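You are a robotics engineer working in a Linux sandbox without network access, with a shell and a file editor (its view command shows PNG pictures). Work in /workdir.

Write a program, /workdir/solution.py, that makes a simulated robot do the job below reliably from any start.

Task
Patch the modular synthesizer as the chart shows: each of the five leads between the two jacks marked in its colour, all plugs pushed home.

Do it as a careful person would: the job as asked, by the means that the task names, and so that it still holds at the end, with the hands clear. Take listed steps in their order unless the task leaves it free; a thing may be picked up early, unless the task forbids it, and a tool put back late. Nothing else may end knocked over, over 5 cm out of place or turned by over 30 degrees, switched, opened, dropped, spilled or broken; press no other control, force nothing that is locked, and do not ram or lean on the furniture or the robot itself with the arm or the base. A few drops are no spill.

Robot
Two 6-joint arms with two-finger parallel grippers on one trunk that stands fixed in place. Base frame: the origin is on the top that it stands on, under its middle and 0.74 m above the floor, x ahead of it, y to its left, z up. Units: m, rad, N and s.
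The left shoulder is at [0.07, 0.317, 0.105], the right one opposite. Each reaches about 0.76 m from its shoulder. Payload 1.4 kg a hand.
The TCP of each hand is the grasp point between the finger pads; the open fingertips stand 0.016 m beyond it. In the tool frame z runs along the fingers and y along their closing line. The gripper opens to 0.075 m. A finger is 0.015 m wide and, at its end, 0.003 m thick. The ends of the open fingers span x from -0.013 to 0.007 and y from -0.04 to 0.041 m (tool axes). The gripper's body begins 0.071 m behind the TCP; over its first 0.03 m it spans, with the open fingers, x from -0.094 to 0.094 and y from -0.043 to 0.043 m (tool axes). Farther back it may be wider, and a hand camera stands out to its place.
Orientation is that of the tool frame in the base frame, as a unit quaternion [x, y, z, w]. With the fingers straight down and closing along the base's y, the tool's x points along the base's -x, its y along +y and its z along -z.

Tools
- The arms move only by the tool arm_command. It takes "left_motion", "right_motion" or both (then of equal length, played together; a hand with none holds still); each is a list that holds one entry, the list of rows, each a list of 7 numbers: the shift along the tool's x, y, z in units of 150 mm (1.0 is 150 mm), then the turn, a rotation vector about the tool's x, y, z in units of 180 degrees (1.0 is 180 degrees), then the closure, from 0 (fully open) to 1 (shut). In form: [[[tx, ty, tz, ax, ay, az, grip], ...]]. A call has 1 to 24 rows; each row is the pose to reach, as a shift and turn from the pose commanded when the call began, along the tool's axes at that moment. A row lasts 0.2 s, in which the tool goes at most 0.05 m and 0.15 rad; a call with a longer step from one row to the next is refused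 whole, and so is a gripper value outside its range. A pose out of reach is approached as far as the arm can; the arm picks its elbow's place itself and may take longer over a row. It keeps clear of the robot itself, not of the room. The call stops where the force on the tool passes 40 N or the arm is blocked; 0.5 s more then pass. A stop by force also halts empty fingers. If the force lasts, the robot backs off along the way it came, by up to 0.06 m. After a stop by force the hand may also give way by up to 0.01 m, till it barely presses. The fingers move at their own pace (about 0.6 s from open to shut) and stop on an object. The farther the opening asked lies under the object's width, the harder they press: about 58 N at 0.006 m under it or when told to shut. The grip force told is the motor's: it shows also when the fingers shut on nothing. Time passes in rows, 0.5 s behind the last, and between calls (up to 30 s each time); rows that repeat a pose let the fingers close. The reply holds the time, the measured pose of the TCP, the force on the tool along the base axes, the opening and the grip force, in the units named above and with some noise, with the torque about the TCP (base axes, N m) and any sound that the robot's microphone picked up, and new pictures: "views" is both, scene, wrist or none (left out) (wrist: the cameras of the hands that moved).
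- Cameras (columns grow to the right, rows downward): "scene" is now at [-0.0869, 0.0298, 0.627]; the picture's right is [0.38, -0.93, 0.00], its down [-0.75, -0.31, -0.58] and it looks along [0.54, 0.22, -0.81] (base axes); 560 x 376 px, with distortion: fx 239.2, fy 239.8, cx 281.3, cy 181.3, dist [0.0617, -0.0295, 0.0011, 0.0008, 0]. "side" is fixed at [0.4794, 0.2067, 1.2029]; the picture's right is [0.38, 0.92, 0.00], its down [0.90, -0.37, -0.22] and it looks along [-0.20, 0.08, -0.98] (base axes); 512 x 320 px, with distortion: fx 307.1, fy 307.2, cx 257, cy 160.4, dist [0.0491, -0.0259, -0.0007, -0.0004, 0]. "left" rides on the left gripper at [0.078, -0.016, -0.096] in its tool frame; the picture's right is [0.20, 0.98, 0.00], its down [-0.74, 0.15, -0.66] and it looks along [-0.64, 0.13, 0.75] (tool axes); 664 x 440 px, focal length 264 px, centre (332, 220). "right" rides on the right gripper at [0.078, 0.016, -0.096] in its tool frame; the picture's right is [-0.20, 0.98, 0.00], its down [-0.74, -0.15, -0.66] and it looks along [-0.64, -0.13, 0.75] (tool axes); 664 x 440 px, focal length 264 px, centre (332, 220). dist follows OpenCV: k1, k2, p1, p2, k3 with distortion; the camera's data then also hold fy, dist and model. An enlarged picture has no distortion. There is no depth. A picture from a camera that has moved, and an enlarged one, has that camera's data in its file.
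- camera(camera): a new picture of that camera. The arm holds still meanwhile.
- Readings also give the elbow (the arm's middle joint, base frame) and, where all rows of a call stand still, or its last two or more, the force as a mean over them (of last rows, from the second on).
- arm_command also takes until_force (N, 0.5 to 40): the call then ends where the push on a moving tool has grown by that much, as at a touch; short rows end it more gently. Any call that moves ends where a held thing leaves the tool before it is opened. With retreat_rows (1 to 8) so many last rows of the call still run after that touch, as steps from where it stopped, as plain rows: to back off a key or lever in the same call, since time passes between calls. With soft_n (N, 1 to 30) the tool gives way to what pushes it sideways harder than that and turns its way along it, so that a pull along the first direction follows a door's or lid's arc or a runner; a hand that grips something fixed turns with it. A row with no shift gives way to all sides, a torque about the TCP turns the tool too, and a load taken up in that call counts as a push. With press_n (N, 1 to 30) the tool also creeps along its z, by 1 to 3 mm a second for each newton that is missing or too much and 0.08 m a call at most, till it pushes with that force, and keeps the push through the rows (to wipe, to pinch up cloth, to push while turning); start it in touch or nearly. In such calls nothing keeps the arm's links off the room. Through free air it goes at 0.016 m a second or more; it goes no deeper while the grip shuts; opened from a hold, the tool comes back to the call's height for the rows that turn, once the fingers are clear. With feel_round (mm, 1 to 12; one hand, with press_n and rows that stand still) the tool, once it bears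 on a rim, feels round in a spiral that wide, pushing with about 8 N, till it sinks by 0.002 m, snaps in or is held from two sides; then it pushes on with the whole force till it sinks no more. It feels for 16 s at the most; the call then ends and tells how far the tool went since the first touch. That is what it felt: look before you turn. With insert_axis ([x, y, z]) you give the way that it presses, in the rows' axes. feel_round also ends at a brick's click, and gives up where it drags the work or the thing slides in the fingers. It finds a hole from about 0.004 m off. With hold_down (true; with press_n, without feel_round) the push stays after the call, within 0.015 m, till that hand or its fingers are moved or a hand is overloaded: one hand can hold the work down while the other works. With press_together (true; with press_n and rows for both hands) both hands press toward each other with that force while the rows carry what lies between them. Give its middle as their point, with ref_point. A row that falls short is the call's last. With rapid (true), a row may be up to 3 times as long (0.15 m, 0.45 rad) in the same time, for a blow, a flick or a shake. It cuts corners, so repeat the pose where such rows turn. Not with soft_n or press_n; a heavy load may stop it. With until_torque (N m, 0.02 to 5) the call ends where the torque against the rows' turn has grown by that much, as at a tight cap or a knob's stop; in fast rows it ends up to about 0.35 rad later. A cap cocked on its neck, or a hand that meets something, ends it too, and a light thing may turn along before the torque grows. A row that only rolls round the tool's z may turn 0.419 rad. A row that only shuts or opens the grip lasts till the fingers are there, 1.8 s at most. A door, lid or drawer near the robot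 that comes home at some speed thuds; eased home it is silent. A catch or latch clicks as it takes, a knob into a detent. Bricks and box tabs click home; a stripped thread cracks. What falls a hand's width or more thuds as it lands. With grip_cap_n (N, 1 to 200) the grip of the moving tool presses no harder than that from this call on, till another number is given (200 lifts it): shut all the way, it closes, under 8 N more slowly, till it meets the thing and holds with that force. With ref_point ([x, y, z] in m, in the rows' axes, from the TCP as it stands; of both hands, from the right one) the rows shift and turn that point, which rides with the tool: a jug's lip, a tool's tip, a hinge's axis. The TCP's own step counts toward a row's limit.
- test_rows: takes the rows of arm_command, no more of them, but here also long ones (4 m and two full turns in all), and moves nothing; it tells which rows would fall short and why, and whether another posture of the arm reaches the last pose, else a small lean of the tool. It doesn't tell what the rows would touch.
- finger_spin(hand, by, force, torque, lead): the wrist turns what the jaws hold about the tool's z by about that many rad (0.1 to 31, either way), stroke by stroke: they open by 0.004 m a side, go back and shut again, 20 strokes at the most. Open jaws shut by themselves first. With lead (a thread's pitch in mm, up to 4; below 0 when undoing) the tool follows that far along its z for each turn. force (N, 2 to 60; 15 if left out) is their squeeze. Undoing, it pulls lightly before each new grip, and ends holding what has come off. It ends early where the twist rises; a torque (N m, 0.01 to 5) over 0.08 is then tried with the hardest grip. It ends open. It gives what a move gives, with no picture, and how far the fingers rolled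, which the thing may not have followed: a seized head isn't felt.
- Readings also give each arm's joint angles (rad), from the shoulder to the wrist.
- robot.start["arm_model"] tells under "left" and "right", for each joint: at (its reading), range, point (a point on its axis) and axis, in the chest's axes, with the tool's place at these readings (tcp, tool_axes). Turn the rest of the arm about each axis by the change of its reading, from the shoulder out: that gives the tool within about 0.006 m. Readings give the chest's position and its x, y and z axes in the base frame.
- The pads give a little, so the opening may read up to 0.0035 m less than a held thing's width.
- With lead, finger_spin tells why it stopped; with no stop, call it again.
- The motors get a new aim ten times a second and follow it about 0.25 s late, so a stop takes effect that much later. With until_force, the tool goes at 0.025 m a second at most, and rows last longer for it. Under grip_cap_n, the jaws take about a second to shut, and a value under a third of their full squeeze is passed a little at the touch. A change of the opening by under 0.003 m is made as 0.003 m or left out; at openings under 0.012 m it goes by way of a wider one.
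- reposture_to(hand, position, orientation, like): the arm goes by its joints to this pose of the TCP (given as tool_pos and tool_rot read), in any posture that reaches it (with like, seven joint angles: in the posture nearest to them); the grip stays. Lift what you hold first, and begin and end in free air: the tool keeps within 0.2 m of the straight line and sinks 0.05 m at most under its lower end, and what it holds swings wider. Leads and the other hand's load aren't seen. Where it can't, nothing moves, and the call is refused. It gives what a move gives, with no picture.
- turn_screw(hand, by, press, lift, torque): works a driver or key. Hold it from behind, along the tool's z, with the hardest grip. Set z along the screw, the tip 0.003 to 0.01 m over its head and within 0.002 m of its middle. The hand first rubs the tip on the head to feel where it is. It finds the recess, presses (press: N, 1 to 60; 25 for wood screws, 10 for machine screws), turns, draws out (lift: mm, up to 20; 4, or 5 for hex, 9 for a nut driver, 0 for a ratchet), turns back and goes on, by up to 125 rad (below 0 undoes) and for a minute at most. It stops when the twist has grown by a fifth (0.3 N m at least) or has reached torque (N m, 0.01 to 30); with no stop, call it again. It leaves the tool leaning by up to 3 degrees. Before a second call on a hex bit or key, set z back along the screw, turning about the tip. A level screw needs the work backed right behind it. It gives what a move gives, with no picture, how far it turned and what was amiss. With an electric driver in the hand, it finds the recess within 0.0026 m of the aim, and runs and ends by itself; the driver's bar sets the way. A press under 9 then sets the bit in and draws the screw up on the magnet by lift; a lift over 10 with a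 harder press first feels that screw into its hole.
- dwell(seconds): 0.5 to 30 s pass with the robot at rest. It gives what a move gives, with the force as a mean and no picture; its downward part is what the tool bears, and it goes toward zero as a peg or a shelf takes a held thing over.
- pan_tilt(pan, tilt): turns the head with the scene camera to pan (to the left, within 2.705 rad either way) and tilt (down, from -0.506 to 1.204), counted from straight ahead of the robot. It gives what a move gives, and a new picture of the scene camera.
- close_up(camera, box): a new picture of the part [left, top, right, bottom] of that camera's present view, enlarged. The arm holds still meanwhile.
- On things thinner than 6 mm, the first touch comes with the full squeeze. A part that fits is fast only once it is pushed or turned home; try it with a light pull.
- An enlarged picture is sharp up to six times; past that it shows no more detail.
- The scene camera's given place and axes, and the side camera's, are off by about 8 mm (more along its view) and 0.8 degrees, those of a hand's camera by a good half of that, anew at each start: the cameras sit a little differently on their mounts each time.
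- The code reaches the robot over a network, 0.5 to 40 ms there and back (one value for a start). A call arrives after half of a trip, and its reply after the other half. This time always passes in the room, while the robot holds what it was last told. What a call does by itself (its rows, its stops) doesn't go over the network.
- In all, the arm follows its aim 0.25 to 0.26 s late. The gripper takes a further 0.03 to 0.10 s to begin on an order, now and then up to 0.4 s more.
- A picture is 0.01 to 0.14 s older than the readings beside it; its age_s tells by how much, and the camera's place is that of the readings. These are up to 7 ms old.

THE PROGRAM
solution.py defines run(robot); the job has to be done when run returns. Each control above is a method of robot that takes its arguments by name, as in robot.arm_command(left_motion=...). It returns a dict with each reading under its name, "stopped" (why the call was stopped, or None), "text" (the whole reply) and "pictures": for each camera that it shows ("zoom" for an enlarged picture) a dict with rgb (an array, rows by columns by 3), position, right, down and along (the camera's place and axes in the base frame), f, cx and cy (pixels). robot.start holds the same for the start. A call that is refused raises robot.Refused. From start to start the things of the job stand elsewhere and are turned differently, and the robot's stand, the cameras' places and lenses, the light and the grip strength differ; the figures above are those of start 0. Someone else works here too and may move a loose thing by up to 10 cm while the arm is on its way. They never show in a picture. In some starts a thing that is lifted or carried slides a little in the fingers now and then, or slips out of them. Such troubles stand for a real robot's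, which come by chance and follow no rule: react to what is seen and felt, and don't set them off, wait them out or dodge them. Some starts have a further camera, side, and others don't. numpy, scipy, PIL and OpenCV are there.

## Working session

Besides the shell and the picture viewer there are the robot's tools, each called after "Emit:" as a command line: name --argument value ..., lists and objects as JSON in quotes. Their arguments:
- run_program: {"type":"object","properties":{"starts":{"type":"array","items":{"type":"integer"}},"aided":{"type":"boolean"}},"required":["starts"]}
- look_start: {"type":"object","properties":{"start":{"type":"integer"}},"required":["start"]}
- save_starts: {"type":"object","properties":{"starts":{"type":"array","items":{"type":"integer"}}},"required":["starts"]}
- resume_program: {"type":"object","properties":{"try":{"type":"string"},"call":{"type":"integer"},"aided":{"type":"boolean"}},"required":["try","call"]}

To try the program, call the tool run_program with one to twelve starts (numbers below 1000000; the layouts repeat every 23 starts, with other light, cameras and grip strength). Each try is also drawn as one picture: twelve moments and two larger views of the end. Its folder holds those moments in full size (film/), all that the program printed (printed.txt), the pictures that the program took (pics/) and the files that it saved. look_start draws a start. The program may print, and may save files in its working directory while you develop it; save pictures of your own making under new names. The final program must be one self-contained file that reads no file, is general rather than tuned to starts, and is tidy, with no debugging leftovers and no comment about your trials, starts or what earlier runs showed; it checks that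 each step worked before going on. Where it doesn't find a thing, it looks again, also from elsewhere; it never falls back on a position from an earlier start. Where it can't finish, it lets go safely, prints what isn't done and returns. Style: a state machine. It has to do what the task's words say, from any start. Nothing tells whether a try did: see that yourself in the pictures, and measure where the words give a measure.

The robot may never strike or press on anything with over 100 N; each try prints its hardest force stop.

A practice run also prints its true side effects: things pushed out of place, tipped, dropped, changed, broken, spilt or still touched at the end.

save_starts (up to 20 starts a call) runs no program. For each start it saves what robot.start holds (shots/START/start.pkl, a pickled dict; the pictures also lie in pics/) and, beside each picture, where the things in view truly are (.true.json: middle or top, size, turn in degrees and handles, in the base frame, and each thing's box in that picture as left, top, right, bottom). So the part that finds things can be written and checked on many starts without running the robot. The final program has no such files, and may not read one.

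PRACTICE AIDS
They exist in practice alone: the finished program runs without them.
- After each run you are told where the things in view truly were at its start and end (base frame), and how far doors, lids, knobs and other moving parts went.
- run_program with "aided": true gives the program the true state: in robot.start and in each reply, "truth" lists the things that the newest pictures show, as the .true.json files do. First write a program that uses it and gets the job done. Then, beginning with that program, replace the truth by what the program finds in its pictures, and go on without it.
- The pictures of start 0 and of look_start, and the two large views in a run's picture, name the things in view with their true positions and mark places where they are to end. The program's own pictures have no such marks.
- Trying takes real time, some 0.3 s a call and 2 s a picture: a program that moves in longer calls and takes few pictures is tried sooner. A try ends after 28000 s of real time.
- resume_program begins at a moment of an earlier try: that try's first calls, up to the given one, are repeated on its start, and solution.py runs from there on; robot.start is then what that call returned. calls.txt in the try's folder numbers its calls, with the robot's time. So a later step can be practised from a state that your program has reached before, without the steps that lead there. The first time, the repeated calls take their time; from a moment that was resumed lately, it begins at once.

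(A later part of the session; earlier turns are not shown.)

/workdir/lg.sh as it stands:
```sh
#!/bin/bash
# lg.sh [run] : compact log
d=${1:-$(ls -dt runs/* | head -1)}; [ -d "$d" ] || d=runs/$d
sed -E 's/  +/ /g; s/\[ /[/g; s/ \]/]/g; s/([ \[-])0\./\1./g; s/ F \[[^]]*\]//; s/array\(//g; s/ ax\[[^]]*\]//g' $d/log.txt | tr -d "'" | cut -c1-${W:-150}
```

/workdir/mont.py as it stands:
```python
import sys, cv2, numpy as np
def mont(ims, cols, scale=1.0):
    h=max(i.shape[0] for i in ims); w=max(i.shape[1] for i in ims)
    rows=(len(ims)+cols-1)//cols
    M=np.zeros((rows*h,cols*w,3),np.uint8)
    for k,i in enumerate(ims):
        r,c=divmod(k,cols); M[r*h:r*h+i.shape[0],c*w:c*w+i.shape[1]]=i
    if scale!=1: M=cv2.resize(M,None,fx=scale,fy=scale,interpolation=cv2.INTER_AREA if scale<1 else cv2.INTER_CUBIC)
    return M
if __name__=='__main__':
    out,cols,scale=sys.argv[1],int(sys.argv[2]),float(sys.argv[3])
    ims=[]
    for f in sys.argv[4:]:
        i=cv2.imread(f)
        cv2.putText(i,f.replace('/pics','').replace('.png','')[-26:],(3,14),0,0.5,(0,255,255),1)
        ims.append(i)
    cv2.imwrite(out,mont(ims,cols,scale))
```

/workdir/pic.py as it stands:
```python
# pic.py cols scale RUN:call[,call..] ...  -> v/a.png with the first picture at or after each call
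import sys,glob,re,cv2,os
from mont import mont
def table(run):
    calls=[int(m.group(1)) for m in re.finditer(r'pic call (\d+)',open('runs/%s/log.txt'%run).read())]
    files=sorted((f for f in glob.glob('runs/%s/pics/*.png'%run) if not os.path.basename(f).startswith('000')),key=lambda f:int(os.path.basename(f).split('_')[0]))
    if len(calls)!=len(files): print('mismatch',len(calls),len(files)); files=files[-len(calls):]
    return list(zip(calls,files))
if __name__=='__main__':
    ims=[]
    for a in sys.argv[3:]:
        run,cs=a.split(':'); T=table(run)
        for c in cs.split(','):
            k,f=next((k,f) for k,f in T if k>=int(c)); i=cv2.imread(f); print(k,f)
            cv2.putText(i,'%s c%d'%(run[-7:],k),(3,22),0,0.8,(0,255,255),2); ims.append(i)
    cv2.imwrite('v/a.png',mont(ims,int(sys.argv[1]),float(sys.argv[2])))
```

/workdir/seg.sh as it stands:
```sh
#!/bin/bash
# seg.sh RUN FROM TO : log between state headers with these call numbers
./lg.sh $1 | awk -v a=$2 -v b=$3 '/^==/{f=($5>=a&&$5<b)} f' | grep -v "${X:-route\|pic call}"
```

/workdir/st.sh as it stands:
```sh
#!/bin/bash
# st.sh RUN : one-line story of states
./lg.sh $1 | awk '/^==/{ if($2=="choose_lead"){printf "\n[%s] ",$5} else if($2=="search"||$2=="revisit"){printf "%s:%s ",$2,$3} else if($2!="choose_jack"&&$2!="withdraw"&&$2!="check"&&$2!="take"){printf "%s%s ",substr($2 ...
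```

```bash
cd /workdir; for s in 1 4 6; do echo "#### $s"; ./st.sh 030_start$s; done
```

```text
#### 1
surv 
[4] search:yellow appr turn24 turn38 lay_38 appr turn57 turn75 lay_75 appr appr turn106 <<SNAG>> reco lay_111 lift 
[118] insp 
[127] search:yellow appr turn146 turn162 lay_162 appr turn183 turn202 carr take213 alig ente regr pres lift 
[238] search:yellow appr turn257 turn278 carr take291 alig ente regr pres lift 
[324] search:purple appr lay_336 appr turn377 turn398 lay_398 appr turn421 turn446 carr take467 alig ente regr pres lift 
[503] search:purple appr turn520 turn544 carr take562 alig ente regr pres lift 
[597] search:green appr <<SNAG>> reco lay_624 <<SNAG>> reco lift <<SNAG>> shed <<SNAG>> shed <<SNAG>> shed lift 
[639] insp 
[643] search:green appr turn657 turn687 carr take704 alig ente regr pres lift 
[739] search:green appr turn767 turn799 carr take828 alig ente regr pres lift 
[866] search:blue appr appr appr appr appr appr appr appr lay_959 appr turn988 turn1015 carr take1027 alig ente feel regr regr pres lift 
[1075] search:blue appr turn1099 <<no plug seen in the hand>> reco lay_1133 lift 
[1156] insp 
[1165] search:blue appr turn1187 turn1213 carr take1236 alig ente regr pres lift 
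[1265] search:red appr turn1289 turn1312 carr take1325 alig ente regr pres lift 
[1354] search:red appr turn1380 turn1414 carr take1443 alig ente regr pres lift 
[1475] insp 
[1484] fini 
#### 4
surv 
[4] search:yellow appr turn25 turn43 lay_43 appr turn64 turn86 carr take95 turn97 lay_97 appr turn120 turn139 carr take148 alig back take173 alig back take198 alig back take223 alig back take248 <<too many tries to meet the j>> reco lay_250 lift 
[264] insp 
[268] search:yellow appr appr appr appr appr appr appr appr lay_353 appr appr appr <<too many tries to reach the >> reco lift 
[381] insp 
[384] search:yellow appr appr appr appr appr appr appr appr lay_468 appr appr appr <<too many tries to reach the >> reco lift 
[495] insp 
[498] search:yellow appr appr appr appr appr appr appr appr lay_583 appr appr appr <<too many tries to reach the >> reco lift 
[610] insp 
[614] search:yellow appr appr appr appr appr appr appr appr lay_699 appr appr appr <<too many tries to reach the >> reco lift 
[726] insp 
[730] search:purple appr turn750 turn767 lay_767 appr appr turn790 turn813 carr take820 alig ente regr pres lift 
[846] search:purple appr appr search:purple appr search:purple appr search:purple appr search:purple appr search:purple appr search:purple <<too many tries to find the p>> reco lift 
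[908] insp 
[915] search:purple appr search:purple appr search:purple appr search:purple appr search:purple appr search:purple appr search:purple <<too many tries to find the p>> reco lift 
[969] insp 
[974] search:purple appr search:purple appr appr search:purple appr appr search:purple appr search:purple appr search:purple appr search:purple <<too many tries to find the p>> reco lift 
[1038] insp 
[1043] search:purple appr search:purple appr search:purple appr search:purple appr appr search:purple appr search:purple appr appr search:purple <<too many tries to find the p>> reco lift 
[1104] insp 
[1110] search:purple appr search:purple appr search:purple appr search:purple appr appr search:purple appr search:purple appr search:purple <<too many tries to find the p>> reco lift 
[1168] insp 
[1173] search:green appr appr turn1196 <<row 3 : the held thing left >> reco lift 
[1215] insp 
[1219] search:green appr turn1234 turn1251 carr take1259 alig ente feel back take1276 alig ente regr pres lift 
[1304] search:green appr turn1321 turn1345 carr take1358 alig ente regr pres lift 
[1388] search:blue appr appr appr appr appr appr appr lay_1470 appr appr appr appr <<too many tries to reach the >> reco lift 
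[1517] insp 
[1526] search:blue appr appr turn1558 <<row 2 : the held thing left >> reco lift 
[1587] insp 
[1597] search:blue appr turn1622 turn1643 lay_1643 appr turn1681 <<no plug seen in the hand>> 
#### 6
surv 
[5] search:yellow appr lay_25 appr turn47 turn61 lay_61 appr turn82 turn104 carr take114 alig ente regr pres lift 
[141] search:yellow appr appr appr appr appr appr appr lay_223 appr search:yellow appr turn244 turn267 carr take279 alig ente regr pres lift 
[314] search:purple appr turn338 turn359 lay_359 appr turn382 turn410 carr take427 alig ente regr pres lift 
[456] search:purple appr turn474 turn502 carr take520 alig ente regr pres regr pres lift 
[570] search:green appr turn594 turn617 lay_617 appr appr turn651 turn673 carr take684 alig ente regr pres lift 
[721] search:green appr search:green appr search:green appr search:green appr search:green appr search:green appr search:green <<too many tries to find the p>> reco lift 
[893] insp 
[902] search:green appr search:green appr search:green <<no plug found that can be ta>> reco lift 
[1062] insp 
[1065] search:green appr search:green appr search:green appr search:green appr search:green appr search:green appr search:green <<too many tries to find the p>> reco lift 
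[1299] insp 
[1304] search:blue appr turn1359 <<no plug seen in the hand>> reco <<row 1 : the held thing left >> reco lift 
[1400] insp 
[1427] search:blue appr turn1484 turn1520 lay_1520 appr turn1559 turn1592 carr take1609 alig ente regr pres lift 
[1637] search:blue appr appr turn1670 turn1704 carr take1728 alig ente regr pres lift 
[1766] search:red appr turn1789 turn1815 lay_1815 appr turn1846 turn1878 lay_1878 appr appr turn1948 turn1973 <<no plug seen in the hand>> reco lay_1992 lift 
[2013] insp 
[2016] search:red appr turn2033 turn2053 lay_2053 appr turn2086 turn2109 carr take2127 turn2130 lay_2130 appr appr turn2201 turn2229 turn2251 turn2264 <<too many tries to turn the p>> reco lay_2267 lift 
[2289] insp 
[2292] search:red appr turn2311 turn2333 lay_2333 appr turn2371 
```

```bash
cd /workdir; for s in 7 8 9 10 11; do echo "#### $s"; ./st.sh 030_start$s; done
```

```text
#### 7
surv 
[5] search:yellow appr lay_18 appr turn46 turn65 carr take71 alig ente regr pres lift 
[106] search:yellow appr turn120 turn141 carr take148 alig ente regr pres lift 
[184] search:purple appr 
#### 8
surv 
[4] search:yellow appr turn23 turn41 carr take48 alig ente regr pres lift 
[78] search:yellow appr lay_93 appr turn111 turn130 turn144 turn158 turn175 carr take189 alig ente regr pres lift 
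[223] search:purple appr turn242 turn268 carr take280 alig ente regr pres lift 
[313] search:purple appr turn331 turn352 turn389 carr take404 alig ente regr pres lift 
[440] search:green appr turn467 turn491 carr take503 alig ente regr pres lift 
[537] search:green appr turn563 turn595 carr take624 alig ente regr <<no room to press the plug>> reco lift 
[645] insp 
[660] revisit:green regr <<no room to press the plug>> reco lift 
[695] insp 
[724] revisit:green regr <<no room to press the plug>> reco lift 
[759] insp 
[788] revisit:green regr <<no room to press the plug>> reco lift 
[823] insp 
[852] revisit:green regr <<no room to press the plug>> reco lift 
[887] insp 
[916] search:blue appr turn945 turn974 carr take994 alig ente regr <<no room to press the plug>> reco lift 
[1014] insp 
[1040] revisit:blue regr <<no room to press the plug>> reco lift 
[1075] insp 
[1100] revisit:blue regr <<no room to press the plug>> reco lift 
[1134] insp 
[1160] revisit:blue regr <<no room to press the plug>> reco lift 
[1195] insp 
[1220] revisit:blue regr <<no room to press the plug>> reco lift 
[1254] insp 
[1280] search:red appr turn1296 turn1316 carr take1328 alig ente regr pres lift 
[1364] search:red appr search:red appr search:red appr search:red appr search:red appr search:red appr search:red <<too many tries to find the p>> reco lift 
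[1604] insp 
[1626] search:red appr search:red appr search:red appr search:red appr search:red appr search:red appr search:red <<too many tries to find the p>> reco lift 
[1924] insp 
[1952] search:red appr search:red appr search:red appr search:red appr search:red appr search:red appr search:red <<too many tries to find the p>> reco lift 
[2227] insp 
[2231] search:red appr search:red appr search:red appr search:red appr 
#### 9
surv 
[4] search:yellow appr turn23 turn48 carr take54 alig ente regr pres lift 
[87] search:yellow appr turn102 turn119 carr take127 alig ente regr pres lift 
[161] search:purple appr lay_174 appr appr turn212 carr <<row 1 : the held thing left >> reco lift 
[216] insp 
[252] search:purple appr turn291 <<SNAG>> reco lay_296 <<SNAG>> reco lift 
[305] insp 
[341] search:purple appr turn388 <<SNAG>> reco lay_393 <<SNAG>> reco lift 
[403] insp 
[441] search:green appr turn456 turn487 carr take500 alig ente regr pres lift 
[532] search:green appr turn558 turn598 carr take616 turn619 carr take621 turn624 carr take626 turn629 carr take631 alig ente regr regr <<the plug has left the jack>> reco lift 
[669] insp 
[695] search:green appr turn729 turn765 carr take781 alig ente regr pres lift 
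[821] search:blue appr turn836 turn871 carr take886 alig ente regr pres lift 
[922] search:blue appr appr turn955 turn987 carr take1005 alig ente regr pres lift 
[1039] search:red appr turn1060 turn1088 carr take1101 alig ente regr pres lift 
[1133] search:red appr turn1159 turn1184 carr take1201 alig ente regr regr pres lift 
[1240] search:purple appr turn1266 <<SNAG>> reco lay_1272 <<SNAG>> reco lift 
[1292] insp 
[1311] search:purple appr turn1343 <<SNAG>> reco lay_1349 <<SNAG>> reco lift 
[1371] insp 
[1388] search:purple appr turn1415 <<SNAG>> reco lay_1421 <<SNAG>> reco lift 
[1444] insp 
[1458] search:purple appr turn1485 <<SNAG>> reco <<SNAG>> 
#### 10
surv 
[4] search:yellow appr turn23 turn46 carr take52 alig ente regr pres lift 
[80] search:yellow appr search:yellow appr search:yellow appr search:yellow appr search:yellow appr search:yellow appr search:yellow <<too many tries to find the p>> reco lift 
[212] insp 
[218] search:yellow <<no plug found that can be ta>> reco lift 
[269] insp 
[272] search:yellow appr search:yellow <<no plug found that can be ta>> reco lift 
[345] insp 
[348] search:purple appr lay_362 appr turn390 turn410 carr take416 alig ente regr pres lift 
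[450] search:purple appr turn464 turn486 carr take495 alig ente regr pres lift 
[529] search:green appr turn548 turn571 carr take584 alig ente regr pres lift 
[618] search:green appr turn641 turn662 carr take677 alig ente regr pres lift 
[707] search:blue appr lay_726 appr turn763 turn789 carr take801 alig ente regr pres lift 
[839] search:blue appr turn861 turn897 carr take917 alig ente regr pres lift 
[953] search:red appr turn973 turn1000 carr take1014 alig ente regr pres lift 
[1046] search:red appr turn1071 turn1090 carr take1100 alig ente regr pres lift 
[1131] search:yellow appr search:yellow appr search:yellow appr search:yellow appr search:yellow appr search:yellow appr search:yellow <<too many tries to find the p>> reco lift 
[1185] insp 
[1216] search:yellow appr search:yellow appr search:yellow appr search:yellow appr search:yellow appr search:yellow appr search:yellow <<too many tries to find the p>> reco lift 
[1288] insp 
[1318] search:yellow appr search:yellow appr search:yellow appr search:yellow appr search:yellow appr search:yellow appr search:yellow <<too many tries to find the p>> reco lift 
[1384] insp 
[1403] search:yellow appr search:yellow appr search:yellow appr search:yellow appr search:yellow appr search:yellow appr search:yellow <<too many tries to find the p>> reco lift 
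[1472] insp 
[1503] search:yellow appr search:yellow appr search:yellow appr appr appr turn1573 turn1608 carr take1625 alig ente regr regr regr regr regr pres regr <<too many tries to press the >> reco lift 
[1689] insp <<SNAG>> shed lift 
[1708] insp <<SNAG>> shed lift <<SNAG>> shed <<SNAG>> shed lift 
[1746] insp <<SNAG>> shed lift 
[1762] insp <<SNAG>> shed lift 
[1783] insp <<SNAG>> shed lift <<SNAG>> 
#### 11
surv 
[4] search:yellow appr turn24 turn44 carr take50 alig ente regr pres lift 
[85] search:yellow appr turn99 turn116 carr take127 alig ente regr pres lift 
[160] search:purple appr lay_174 appr appr turn216 <<SNAG>> reco lay_222 <<SNAG>> reco lift 
[231] insp 
[270] search:purple appr turn317 <<SNAG>> reco lay_322 <<SNAG>> reco lift 
[331] insp 
[370] search:purple appr turn419 <<SNAG>> reco lay_424 <<SNAG>> reco lift 
[433] insp 
[472] search:green appr turn486 turn511 carr take525 alig ente regr pres lift 
[563] search:green appr turn590 turn615 carr take640 alig ente regr pres lift 
[673] search:blue appr appr appr appr appr appr appr appr appr appr appr <<too many tries to reach the >> reco lift 
[790] insp 
[800] search:blue appr <<row 2 : the held thing left >> reco lift 
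[822] insp 
[834] search:blue appr appr appr appr appr appr turn907 turn936 carr take950 alig ente regr pres lift 
[985] search:blue appr turn1009 turn1042 carr take1059 alig ente regr pres lift 
[1089] search:red appr turn1111 turn1136 carr take1150 alig ente regr pres lift 
[1187] search:red appr appr turn1225 turn1244 carr take1263 alig ente regr pres lift 
[1299] search:purple appr appr appr turn1361 turn1396 carr take1414 alig ente regr pres lift 
[1448] search:purple <<no plug found that can be ta>> reco lift 
[1546] insp 
[1549] search:purple appr search:purple <<no plug found that can be ta>> 
```

```bash
cd /workdir; X="route\| T t" W=230 ./seg.sh 030_start10 80 130 | head -60
```

```text
== choose_lead yellow call 80 t90
== search yellow call 80 t90
 pic call 81 close_up scene (y, [.205, .232, .074], 0) (y, [.318, .061, .008], 82)
 loose [yellow [.3076 .0609 .0089] dir1 pitch99 s0.88]
 grip False
 lookout [.3 . .] [.28 . .14]
 pic call 85 close_up left (y, [.205, .232, .074], 0) (y, [.318, .061, .008], 82)
 loose [yellow [.3131 .0734 .016] dir1 pitch105 s0.92]
 grip False
 lookout [.3 . .] [.33 .03 .13]
 pic call 87 close_up left (y, [.205, .232, .074], 0) (y, [.318, .061, .008], 82)
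 loose []
 grip False
 lookout [.29 .01 .] [.28 -.01 .14]
 pic call 91 close_up left (y, [.205, .232, .074], 0) (y, [.318, .061, .008], 82)
 loose [yellow [.3128 .0686 .0078] dir-129 pitch-93 s0.46]
 grip False
 lookout [.36 -.16 .] [.38 -.19 .13]
 pic call 96 close_up right (y, [.205, .232, .074], 0) (y, [.318, .061, .008], 82)
 loose []
 grip False
 lookout [.13 -.06 .] [.14 -.06 .14]
 pic call 99 close_up right (y, [.205, .232, .074], 0) (y, [.318, .061, .008], 82)
 loose [yellow [.3001 .0497 .0123] dir1 pitch104 s0.88]
 grip (right, False, .051, yellow [.3001 .0497 .0123] dir1 pitch104 s0.88, [-.31, .55, -.77]), -177)
== approach yellow call 99 t131
 pic call 102 close_up right (y, [.205, .232, .074], 0) (y, [.318, .061, .008], 82)
 loose [yellow [.3069 .0516 .0164] dir6 pitch110 s0.83]
 grip (right, False, .051, yellow [.3069 .0516 .0164] dir6 pitch110 s0.83, [-.02, .63, -.77]), 155)
 r t143.9 p [.303 .031 .043] z [-.02 .63 -.77] f155 err [1.2 -.9 -.8] o .0331 .0
 pic call 104 close_up right (y, [.205, .232, .074], 0) (y, [.318, .061, .008], 82)
 loose [yellow [.3082 .0611 .0078] dir1 pitch105 s0.90]
 grip False
 r t148.6 p [.302 .004 .075] z [-.02 .63 -.78] f155 err [-.5 -1. -2.2] o .0331 .0
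== search yellow call 105 t149
 pic call 108 close_up scene (y, [.205, .232, .074], 0) (y, [.318, .061, .008], 82)
 loose [yellow [.3077 .0608 .009] dir1 pitch100 s0.91]
 grip False
 lookout [.31 .05 .02] [.32 .1 .22]
 pic call 111 close_up left (y, [.205, .232, .074], 0) (y, [.318, .061, .008], 82)
 loose []
 grip False
 lookout [.31 .05 .02] [.31 .03 .15]
 pic call 113 close_up left (y, [.205, .232, .074], 0) (y, [.318, .061, .008], 82)
 loose [yellow [.3055 .0704 .0236] dir7 pitch116 s0.91]
 grip False
 lookout [.29 .01 .] [.25 .03 .13]
 pic call 116 close_up left (y, [.205, .232, .074], 0) (y, [.318, .061, .008], 82)
 loose []
 grip False
 lookout [.13 -.06 .] [.08 -.07 .13]
 pic call 123 close_up right (y, [.205, .232, .074], 0) (y, [.318, .061, .008], 82)
 loose [yellow [.3174 .0563 .0093] dir0 pitch96 s0.75]
 grip False
 lookout [.36 -.16 .] [.31 -.17 .13]
 pic call 126 close_up right (y, [.205, .232, .074], 0) (y, [.318, .061, .008], 82)
 loose [yellow [.3086 .0296 .0178] dir8 pitch104 s0.85]
 grip (left, True, .051, yellow [.3086 .0296 .0178] dir8 pitch104 s0.85, [.14, .03, -.99]), -167)
== approach yellow call 126 t194
 pic call 132 close_up left (y, [.205, .232, .074], 0) (y, [.318, .061, .008], 82)
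```

```bash
cd /workdir; python3 pic.py 3 0.8 030_start10:81,85,91,104,113,132 >/dev/null
```

```text
(no output)
```

View /workdir/v/a.png

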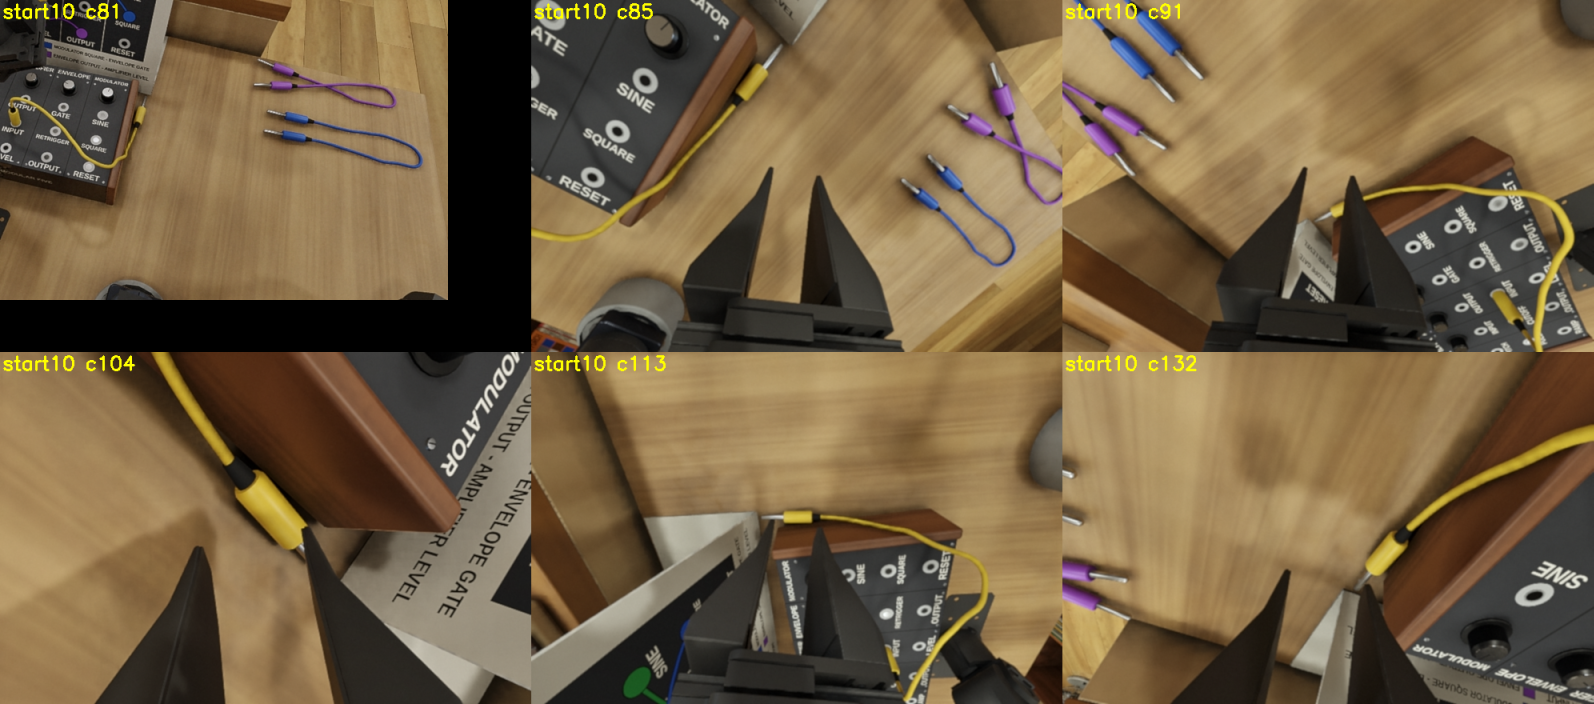

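```bash
cd /workdir; X="route\| T t\|^ [lr] t" W=170 ./seg.sh 030_start6 721 790 | sed 's/close_up//; s/(g, \[.198, .345, .074\], 0)//' | head -30;  X="route\| T t\|^ [lr] t" W=170 ./seg.sh 030_start8 1364 1440 | sed 's/close_up//' | head -30; X="route\| T t\|^ [lr] t" W=170 ./seg.sh 030_start4 846 872 | sed 's/close_up//' | head -36
```

```text
== choose_lead green call 721 t734
== search green call 721 t734
 lookout [.26 .52 .] [.26 .51 .14]
 pic call 731  left  (g, [.241, .469, .03], 40)
 loose [green [.2268 .4549 .0439] dir33 pitch149 s0.98]
 grip (left, False, .088, green [.2268 .4549 .0439] dir33 pitch149 s0.98, [., ., -1.]), -142)
== approach green call 731 t742
 pic call 739  left  (g, [.241, .469, .03], 40)
 loose []
 grip False
== search green call 740 t753
 lookout [.23 .45 .04] [.19 .47 .18]
 pic call 754  left  (g, [.241, .469, .03], 40)
 loose [green [.2489 .4602 .0365] dir34 pitch144 s0.90]
 grip (left, False, .088, green [.2489 .4602 .0365] dir34 pitch144 s0.90, [., ., -1.]), -141)
== approach green call 754 t765
 pic call 769  left  (g, [.241, .469, .03], 40)
 loose []
 grip False
== search green call 770 t783
 lookout [.25 .46 .04] [.27 .47 .17]
 pic call 781  left  (g, [.241, .469, .03], 40)
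 loose [green [.2394 .4585 .0345] dir32 pitch144 s0.99]
 grip (left, False, .088, green [.2394 .4585 .0345] dir32 pitch144 s0.99, [., ., -1.]), -143)
== approach green call 781 t793
 pic call 793  left  (g, [.241, .469, .03], 40)
 loose []
 grip False
== choose_lead red call 1364 t1235
== search red call 1364 t1235
 lookout [.3 .55 -.] [.28 .58 .13]
 pic call 1370  left (r, [.204, .505, .008], 82) (r, [.266, .377, .074], 1)
 loose [red [.2142 .5073 .0041] dir157 pitch-101 s1.00, red [.2537 .3786 .0714] dir81 pitch89 s0.69]
 grip (left, True, .051, red [.2142 .5073 .0041] dir157 pitch-101 s1.00, [.25, -.41, -.88]), -19)
== approach red call 1370 t1242
 pic call 1373  left (r, [.204, .505, .008], 82) (r, [.266, .377, .074], 1)
 loose [red [.2085 .4954 .006] dir159 pitch-105 s0.98]
 grip False
== search red call 1374 t1251
 lookout [.21 .51 .] [.18 .52 .14]
 pic call 1383  left (r, [.204, .505, .008], 82) (r, [.266, .377, .074], 1)
 loose [red [.2121 .4999 .0022] dir157 pitch-89 s0.93, red [.255 .3726 .0738] dir112 pitch-70 s0.63]
 grip (left, False, .088, red [.255 .3726 .0738] dir112 pitch-70 s0.63, [.47, -.1 , -.88]), 106)
== approach red call 1383 t1257
 pic call 1411  left (r, [.204, .505, .008], 82) (r, [.266, .377, .074], 1)
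 loose []
 grip False
== search red call 1412 t1290
 lookout [.25 .37 .07] None
 lookout [.25 .37 .07] None
 lookout [.29 .54 -.] [.29 .5 .2]
 pic call 1429  left (r, [.204, .505, .008], 82) (r, [.266, .377, .074], 1)
 loose [red [.2035 .4993 .0072] dir158 pitch-98 s1.00]
 grip False
 lookout [.14 .6 -.] [.13 .59 .21]
 pic call 1445  left (r, [.204, .505, .008], 82) (r, [.266, .377, .074], 1)
 loose []
 grip False
== choose_lead purple call 846 t842
== search purple call 846 t842
 pic call 847  scene (p, [.2, .04, .008], 83) (p, [.173, .165, .074], 0)
 loose [purple [.1894 .0429 .0095] dir-27 pitch102 s0.99]
 grip (right, False, .051, purple [.1894 .0429 .0095] dir-27 pitch102 s0.99, [.12, .75, -.65]), -43)
== approach purple call 847 t842
 pic call 854  right (p, [.2, .04, .008], 83) (p, [.173, .165, .074], 0)
 loose [purple [.1879 .0505 .0222] dir31 pitch113 s0.72]
 grip (right, False, .088, purple [.1879 .0505 .0222] dir31 pitch113 s0.72, [.29, .28, -.91]), -136)
== approach purple call 855 t862
 pic call 858  right (p, [.2, .04, .008], 83) (p, [.173, .165, .074], 0)
 loose [purple [.1871 .0578 .0197] dir-22 pitch101 s0.97]
 grip False
== search purple call 859 t870
 pic call 864  scene (p, [.2, .04, .008], 83) (p, [.173, .165, .074], 0)
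 loose [purple [.1895 .043 .0091] dir-27 pitch102 s0.98]
 grip (right, False, .051, purple [.1895 .043 .0091] dir-27 pitch102 s0.98, [.13, .75, -.65]), -43)
== approach purple call 864 t877
 pic call 868  right (p, [.2, .04, .008], 83) (p, [.173, .165, .074], 0)
 loose [purple [.1863 .0577 .0209] dir-3 pitch104 s0.80]
 grip False
== search purple call 869 t894
 pic call 873  scene (p, [.2, .04, .008], 83) (p, [.173, .165, .074], 0)
 loose [purple [.1896 .043 .0089] dir-27 pitch101 s0.98]
 grip (right, False, .051, purple [.1896 .043 .0089] dir-27 pitch101 s0.98, [.04, .71, -.7]), -48)
```

```bash
cd /workdir; python3 pic.py 3 0.8 030_start6:731,739,781 030_start8:1370,1373,1383 030_start4:847,854,858 >/dev/null
```

```text
(no output)
```

View /workdir/v/a.png

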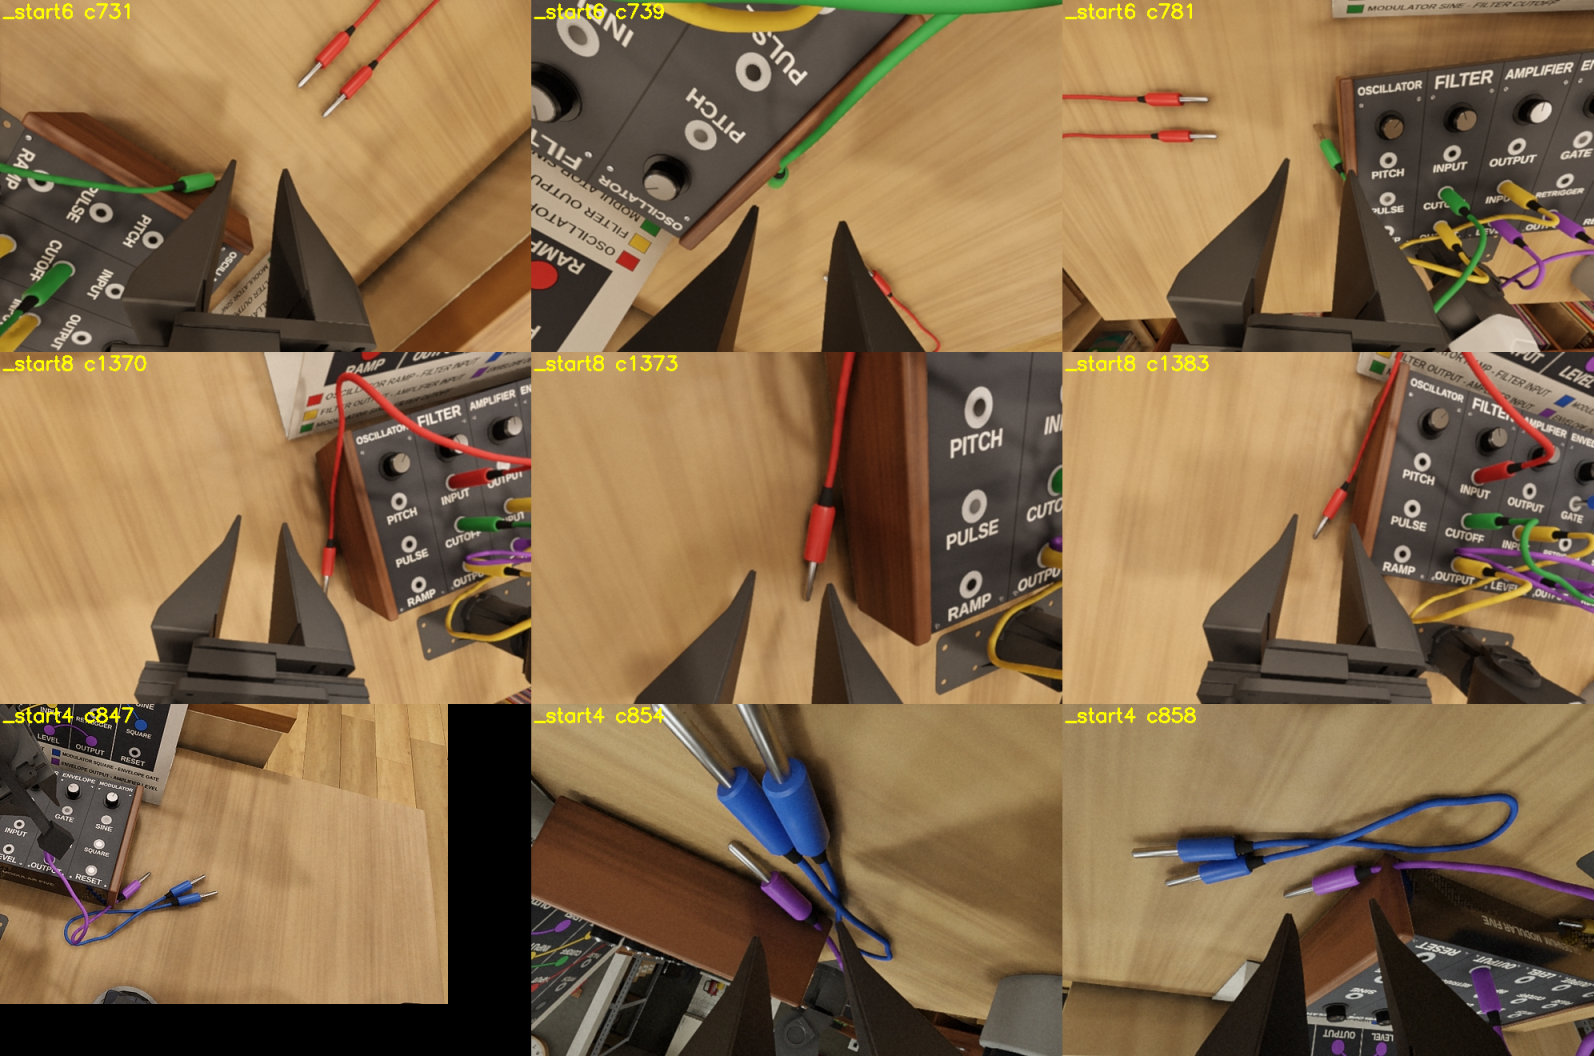

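```bash
cd /workdir; X="route" W=150 ./seg.sh 030_start9 161 216 | sed 's/close_up//' | cut -c1-135 | head -70
```

```text
== choose_lead yellow call 161 t167
== search purple call 161 t167
 pic call 162  scene (p, [.432, -.164, .007], 90) (p, [.471, -.173, .007], 90)
 loose [purple [.4231 -.1662 .011] dir99 pitch-21 s0.93, purple [.4635 -.1742 .0089] dir90 pitch-3 s0.92]
 grip (right, False, .051, purple [.4231 -.1662 .011] dir99 pitch-21 s0.93, [., ., -1.]), 99)
== approach purple call 162 t167
 r T t171.1 p [.395 -.227 .133] z [.09 .01 -1.] f116 err [.2 -2.6 .6] o .0333 .1
 r T t172.2 p [.425 -.169 .082] z [. . -1.] f98 err [1.6 -2.3 1.3] o .0333 .1
 pic call 165  right (p, [.432, -.164, .007], 90) (p, [.471, -.173, .007], 90)
 loose [purple [.4276 -.1668 .0078] dir80 pitch98 s0.99, purple [.4673 -.1735 .0079] dir80 pitch98 s0.98]
 grip (right, False, .051, purple [.4276 -.1668 .0078] dir80 pitch98 s0.99, [.02, .14, -.99]), 80)
 r t174.8 p [.427 -.172 .037] z [.02 .13 -.99] f80 err [.6 -.3 -2.1] o .0333 .0
 pic call 167  right (p, [.432, -.164, .007], 90) (p, [.471, -.173, .007], 90)
 loose [purple [.4299 -.1663 .0095] dir80 pitch92 s1.00, purple [.4692 -.1728 .0105] dir80 pitch76 s0.93]
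 grip (right, False, .051, purple [.4299 -.1663 .0095] dir80 pitch92 s1.00, [.02, .14, -.99]), 80)
 r t176.5 p [.429 -.172 .038] z [.02 .13 -.99] f80 err [-.6 -.7 -1.] o .0333 .1
 r t177.2 p [.43 -.171 .04] z [.02 .14 -.99] f80 err [.8 -.7 .1] o .0333 .1
== take purple call 169 t177
 r t178.6 p [.432 -.168 .017] z [.03 .14 -.99] f80 err [1.7 -1.8 2.3] o .0333 .0
 r t179.2 p [.432 -.168 .016] z [.03 .14 -.99] f80 err [1.7 -2. 5.] o .0333 .0
 r t180.0 p [.432 -.168 .017] z [.03 .14 -.99] f80 err [1.7 -1.8 2.8] o .0333 .1
 r t181.3 p [.433 -.168 .016] z [.03 .14 -.99] f80 err [2.3 -1.8 2.5] o .0128 59.5
 r T t182.2 p [.428 -.177 .08] z [.02 .14 -.99] f80 err [. .1 -2.1] o .0128 59.0
== lay_down purple call 174 t182
 drop purple [.2993 .0362 .007] dir110 pitch-85 s0.00
 r T t183.7 p [.401 -.104 .08] z [-. .15 -.99] f90 err [-.5 -1.4 -1.5] o .0125 58.8
 r T t184.8 p [.359 -.037 .081] z [-.03 .16 -.99] f100 err [-.1 -1.9 -1.5] o .0125 58.7
 r T t185.9 p [.306 .021 .081] z [-.05 .16 -.99] f110 err [2. -2.1 -.9] o .0125 59.0
 r t187.6 p [.304 .033 .02] z [-.05 .16 -.99] f110 err [3.5 -1.3 1.2] o .0125 59.0
 r t188.5 p [.303 .033 .019] z [-.05 .16 -.99] f110 err [2.8 -1. 1.] o .0326 .1
 r t189.6 p [.304 .023 .079] z [-.06 .15 -.99] f110 err [-.6 -.3 -3.5] o .0326 .1
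 r T t191.9 p [.346 -.173 .164] z [.18 .13 -.98] f137 err [-.4 2. -1.] o .0326 .0
 r T t194.0 p [.273 -.356 .22] z [.34 -.09 -.94] f165 err [.6 .6 -.2] o .0326 .1
 grip (left, True, .051, purple [.2993 .0362 .007] dir110 pitch-90 s1.00, [-.05, .13, -.99]), 110)
== approach purple call 182 t194
 l T t195.4 p [.168 .341 .218] z [.49 .18 -.85] f-169 err [-.7 -.2 .2] o .033 .1
 l T t196.1 p [.181 .336 .223] z [.49 .14 -.86] f-174 err [-.6 -.5 -.3] o .033 .0
 l T t196.8 p [.195 .331 .228] z [.47 .11 -.87] f-178 err [-.4 -.5 -.9] o .033 .1
 l T t197.6 p [.208 .324 .231] z [.46 .08 -.88] f177 err [-1. -. -1.2] o .033 .1
 l T t198.3 p [.221 .316 .234] z [.44 .05 -.89] f173 err [-1.8 .3 -1.4] o .033 .1
 l T t199.0 p [.234 .307 .236] z [.42 .03 -.91] f169 err [-1.6 .6 -1.5] o .033 .1
 l T t199.7 p [.248 .295 .238] z [.41 . -.91] f164 err [-1.4 .4 -1.1] o .033 .2
 l T t200.4 p [.261 .281 .238] z [.39 -.02 -.92] f160 err [-1.4 . -.9] o .033 .0
 l T t201.2 p [.274 .266 .236] z [.37 -.04 -.93] f156 err [-.9 .4 -1.5] o .033 .1
 l T t201.9 p [.284 .25 .234] z [.34 -.06 -.94] f152 err [-1.1 .8 -1.6] o .033 .1
 l T t202.6 p [.295 .232 .232] z [.32 -.07 -.95] f148 err [-.8 1.1 -1.] o .033 .0
 l T t203.3 p [.304 .213 .228] z [.3 -.08 -.95] f144 err [.1 1.2 -1.2] o .033 .1
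 l T t204.0 p [.311 .192 .222] z [.27 -.09 -.96] f139 err [-.4 1.2 -2.3] o .033 .0
 l T t204.7 p [.316 .17 .216] z [.24 -.1 -.97] f135 err [-.8 1.4 -2.] o .033 .1
 l T t205.4 p [.32 .147 .209] z [.22 -.1 -.97] f131 err [-.3 .9 -1.7] o .033 .0
 l T t206.2 p [.32 .123 .201] z [.19 -.1 -.98] f127 err [-.6 .8 -1.6] o .033 .1
 l T t208.3 p [.304 .027 .082] z [-.05 .13 -.99] f110 err [.5 .7 .7] o .033 .1
 pic call 200  left (p, [.324, .012, .007], 90) (p, [.507, -.089, -.206], 2)
 loose [purple [.3333 .015 .0043] dir153 pitch-89 s0.65]
 grip (left, True, .051, purple [.3333 .015 .0043] dir153 pitch-89 s0.65, [., ., -1.]), 153)
 l t209.6 p [.303 .026 .082] z [-.05 .13 -.99] f110 err [.2 .5 .7] o .033 .0
== approach purple call 201 t210
 l T t211.8 p [.333 .015 .079] z [-.01 .01 -1.] f153 err [-.7 -. -1.6] o .033 .1
 pic call 203  left (p, [.324, .012, .007], 90) (p, [.507, -.089, -.206], 2)
 loose [purple [.3326 .0116 .0024] dir153 pitch-89 s1.00]
 grip (left, True, .051, purple [.3326 .0116 .0024] dir153 pitch-89 s1.00, [., ., -1.]), 153)
 l t213.2 p [.333 .01 .04] z [.01 -. -1.] f153 err [.3 -1. 2.5] o .033 .0
 pic call 205  left (p, [.324, .012, .007], 90) (p, [.507, -.089, -.206], 2)
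 loose [purple [.3319 .0088 .0023] dir152 pitch-88 s1.00]
 grip (left, True, .051, purple [.3319 .0088 .0023] dir152 pitch-88 s1.00, [., ., -1.]), 152)
 l t214.5 p [.333 .009 .038] z [. -.01 -1.] f152 err [.8 .2 .5] o .033 .1
 l t215.2 p [.332 .009 .038] z [-. . -1.] f152 err [.5 .6 .9] o .033 .1
== take purple call 207 t215
 l t216.5 p [.333 .008 .019] z [. -. -1.] f152 err [1.1 -.7 7.9] o .033 .0
 l t217.2 p [.332 .008 .02] z [. -. -1.] f152 err [.8 -.4 2.8] o .033 .0
```

```bash
cd /workdir; X="route\| T t" W=150 ./seg.sh 030_start11 160 232 | sed 's/close_up//' | grep -v "^ [lr] t" | cut -c1-150 | head -50; python3 pic.py 3 0.8 030_start9:162,195,213,250 030_start11:161,200,217,268,310 >/dev/null
```

```text
== choose_lead yellow call 160 t167
== search purple call 160 t167
 pic call 161  scene (p, [.419, -.174, .007], 90) (p, [.458, -.182, .007], 90)
 loose [purple [.4555 -.181 .0076] dir67 pitch115 s0.96, purple [.4168 -.171 .008] dir86 pitch17 s0.92]
 grip (right, False, .051, purple [.4168 -.171 .008] dir86 pitch17 s0.92, [., ., -1.]), 86)
== approach purple call 161 t167
 pic call 164  right (p, [.419, -.174, .007], 90) (p, [.458, -.182, .007], 90)
 loose [purple [.4094 -.1833 .0062] dir77 pitch96 s1.00, purple [.4485 -.1921 .0054] dir77 pitch94 s0.98]
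 grip (right, False, .051, purple [.4094 -.1833 .0062] dir77 pitch96 s1.00, [.03, .14, -.99]), 77)
 pic call 166  right (p, [.419, -.174, .007], 90) (p, [.458, -.182, .007], 90)
 loose [purple [.4113 -.1826 .0063] dir77 pitch87 s1.00, purple [.4502 -.1915 .0055] dir77 pitch86 s1.00]
 grip (right, False, .051, purple [.4113 -.1826 .0063] dir77 pitch87 s1.00, [.03, .14, -.99]), 77)
== take purple call 168 t176
== lay_down purple call 174 t182
 drop purple [.2827 .0405 .007] dir121 pitch-85 s0.00
 grip (left, True, .051, purple [.2827 .0405 .007] dir121 pitch-90 s1.00, [-.07, .12, -.99]), 121)
== approach purple call 183 t194
 pic call 203  left (p, [.352, -.035, .008], 84) (p, [.509, -.123, -.231], 2)
 loose [purple [.3645 -.0474 .009] dir152 pitch-93 s0.62]
 grip (left, True, .051, purple [.3645 -.0474 .009] dir152 pitch-93 s0.62, [.12, -.06, -.99]), 152)
== approach purple call 204 t212
 pic call 206  left (p, [.352, -.035, .008], 84) (p, [.509, -.123, -.231], 2)
 loose [purple [.3608 -.047 .0121] dir155 pitch-100 s1.00]
 grip (left, True, .051, purple [.3608 -.047 .0121] dir155 pitch-100 s1.00, [.13, -.06, -.99]), 155)
 pic call 208  left (p, [.352, -.035, .008], 84) (p, [.509, -.123, -.231], 2)
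 loose [purple [.3568 -.0463 .0121] dir155 pitch-101 s1.00]
 grip (left, True, .051, purple [.3568 -.0463 .0121] dir155 pitch-101 s1.00, [.13, -.06, -.99]), 155)
== take purple call 210 t218
== choose_jack purple call 215 t223
 pic call 216  left (p, [.346, -.027, .062], 85) (p, [.51, -.119, -.217], 2)
 held purple [.0042 .0035 .009] dir0 pitch87 s0.83 tip [.0516 .0034 .0108]
== turn_plug purple call 216 t223
 pivot ([.273, .117, .031]), push, 97, slant, 57, [-30., 8.]), L0.055, strain .000 w-42)
HITCH SNAG
== recover purple call 220 t229
== lay_down purple call 222 t230
 drop purple [.2802 .0603 .007] dir144 pitch-92 s0.83
HITCH SNAG
== recover purple call 224 t233
== lift_clear purple call 228 t237
 pic call 231  scene (p, [.332, -.006, .008], 82) (p, [.51, -.089, -.214], 3)
== choose_lead purple call 231 t240
== inspect purple call 231 t240
 pic call 270  scene (p, [.332, -.006, .008], 82) (p, [.51, -.089, -.214], 3)
 panel [.2135 .281 .055] [-.5 .2 6.4] 13 {(0, 0): 1.0, (0, 1): .73, (0, 2): 1.0, (1, 0): .98, (1, 1): 1.0, (2, 0): 1.0, (2, 2): 1.0, (3, 0): .98, (3, 
 standing (1, 2) rise -.0003 s0.73
 standing (2, 1) rise -.0004 s0.81
 standing (2, 2) rise .0000 s0.00
 standing (3, 2) rise .0000 s0.00
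 standing (1, 1) rise .0000 s0.00
```

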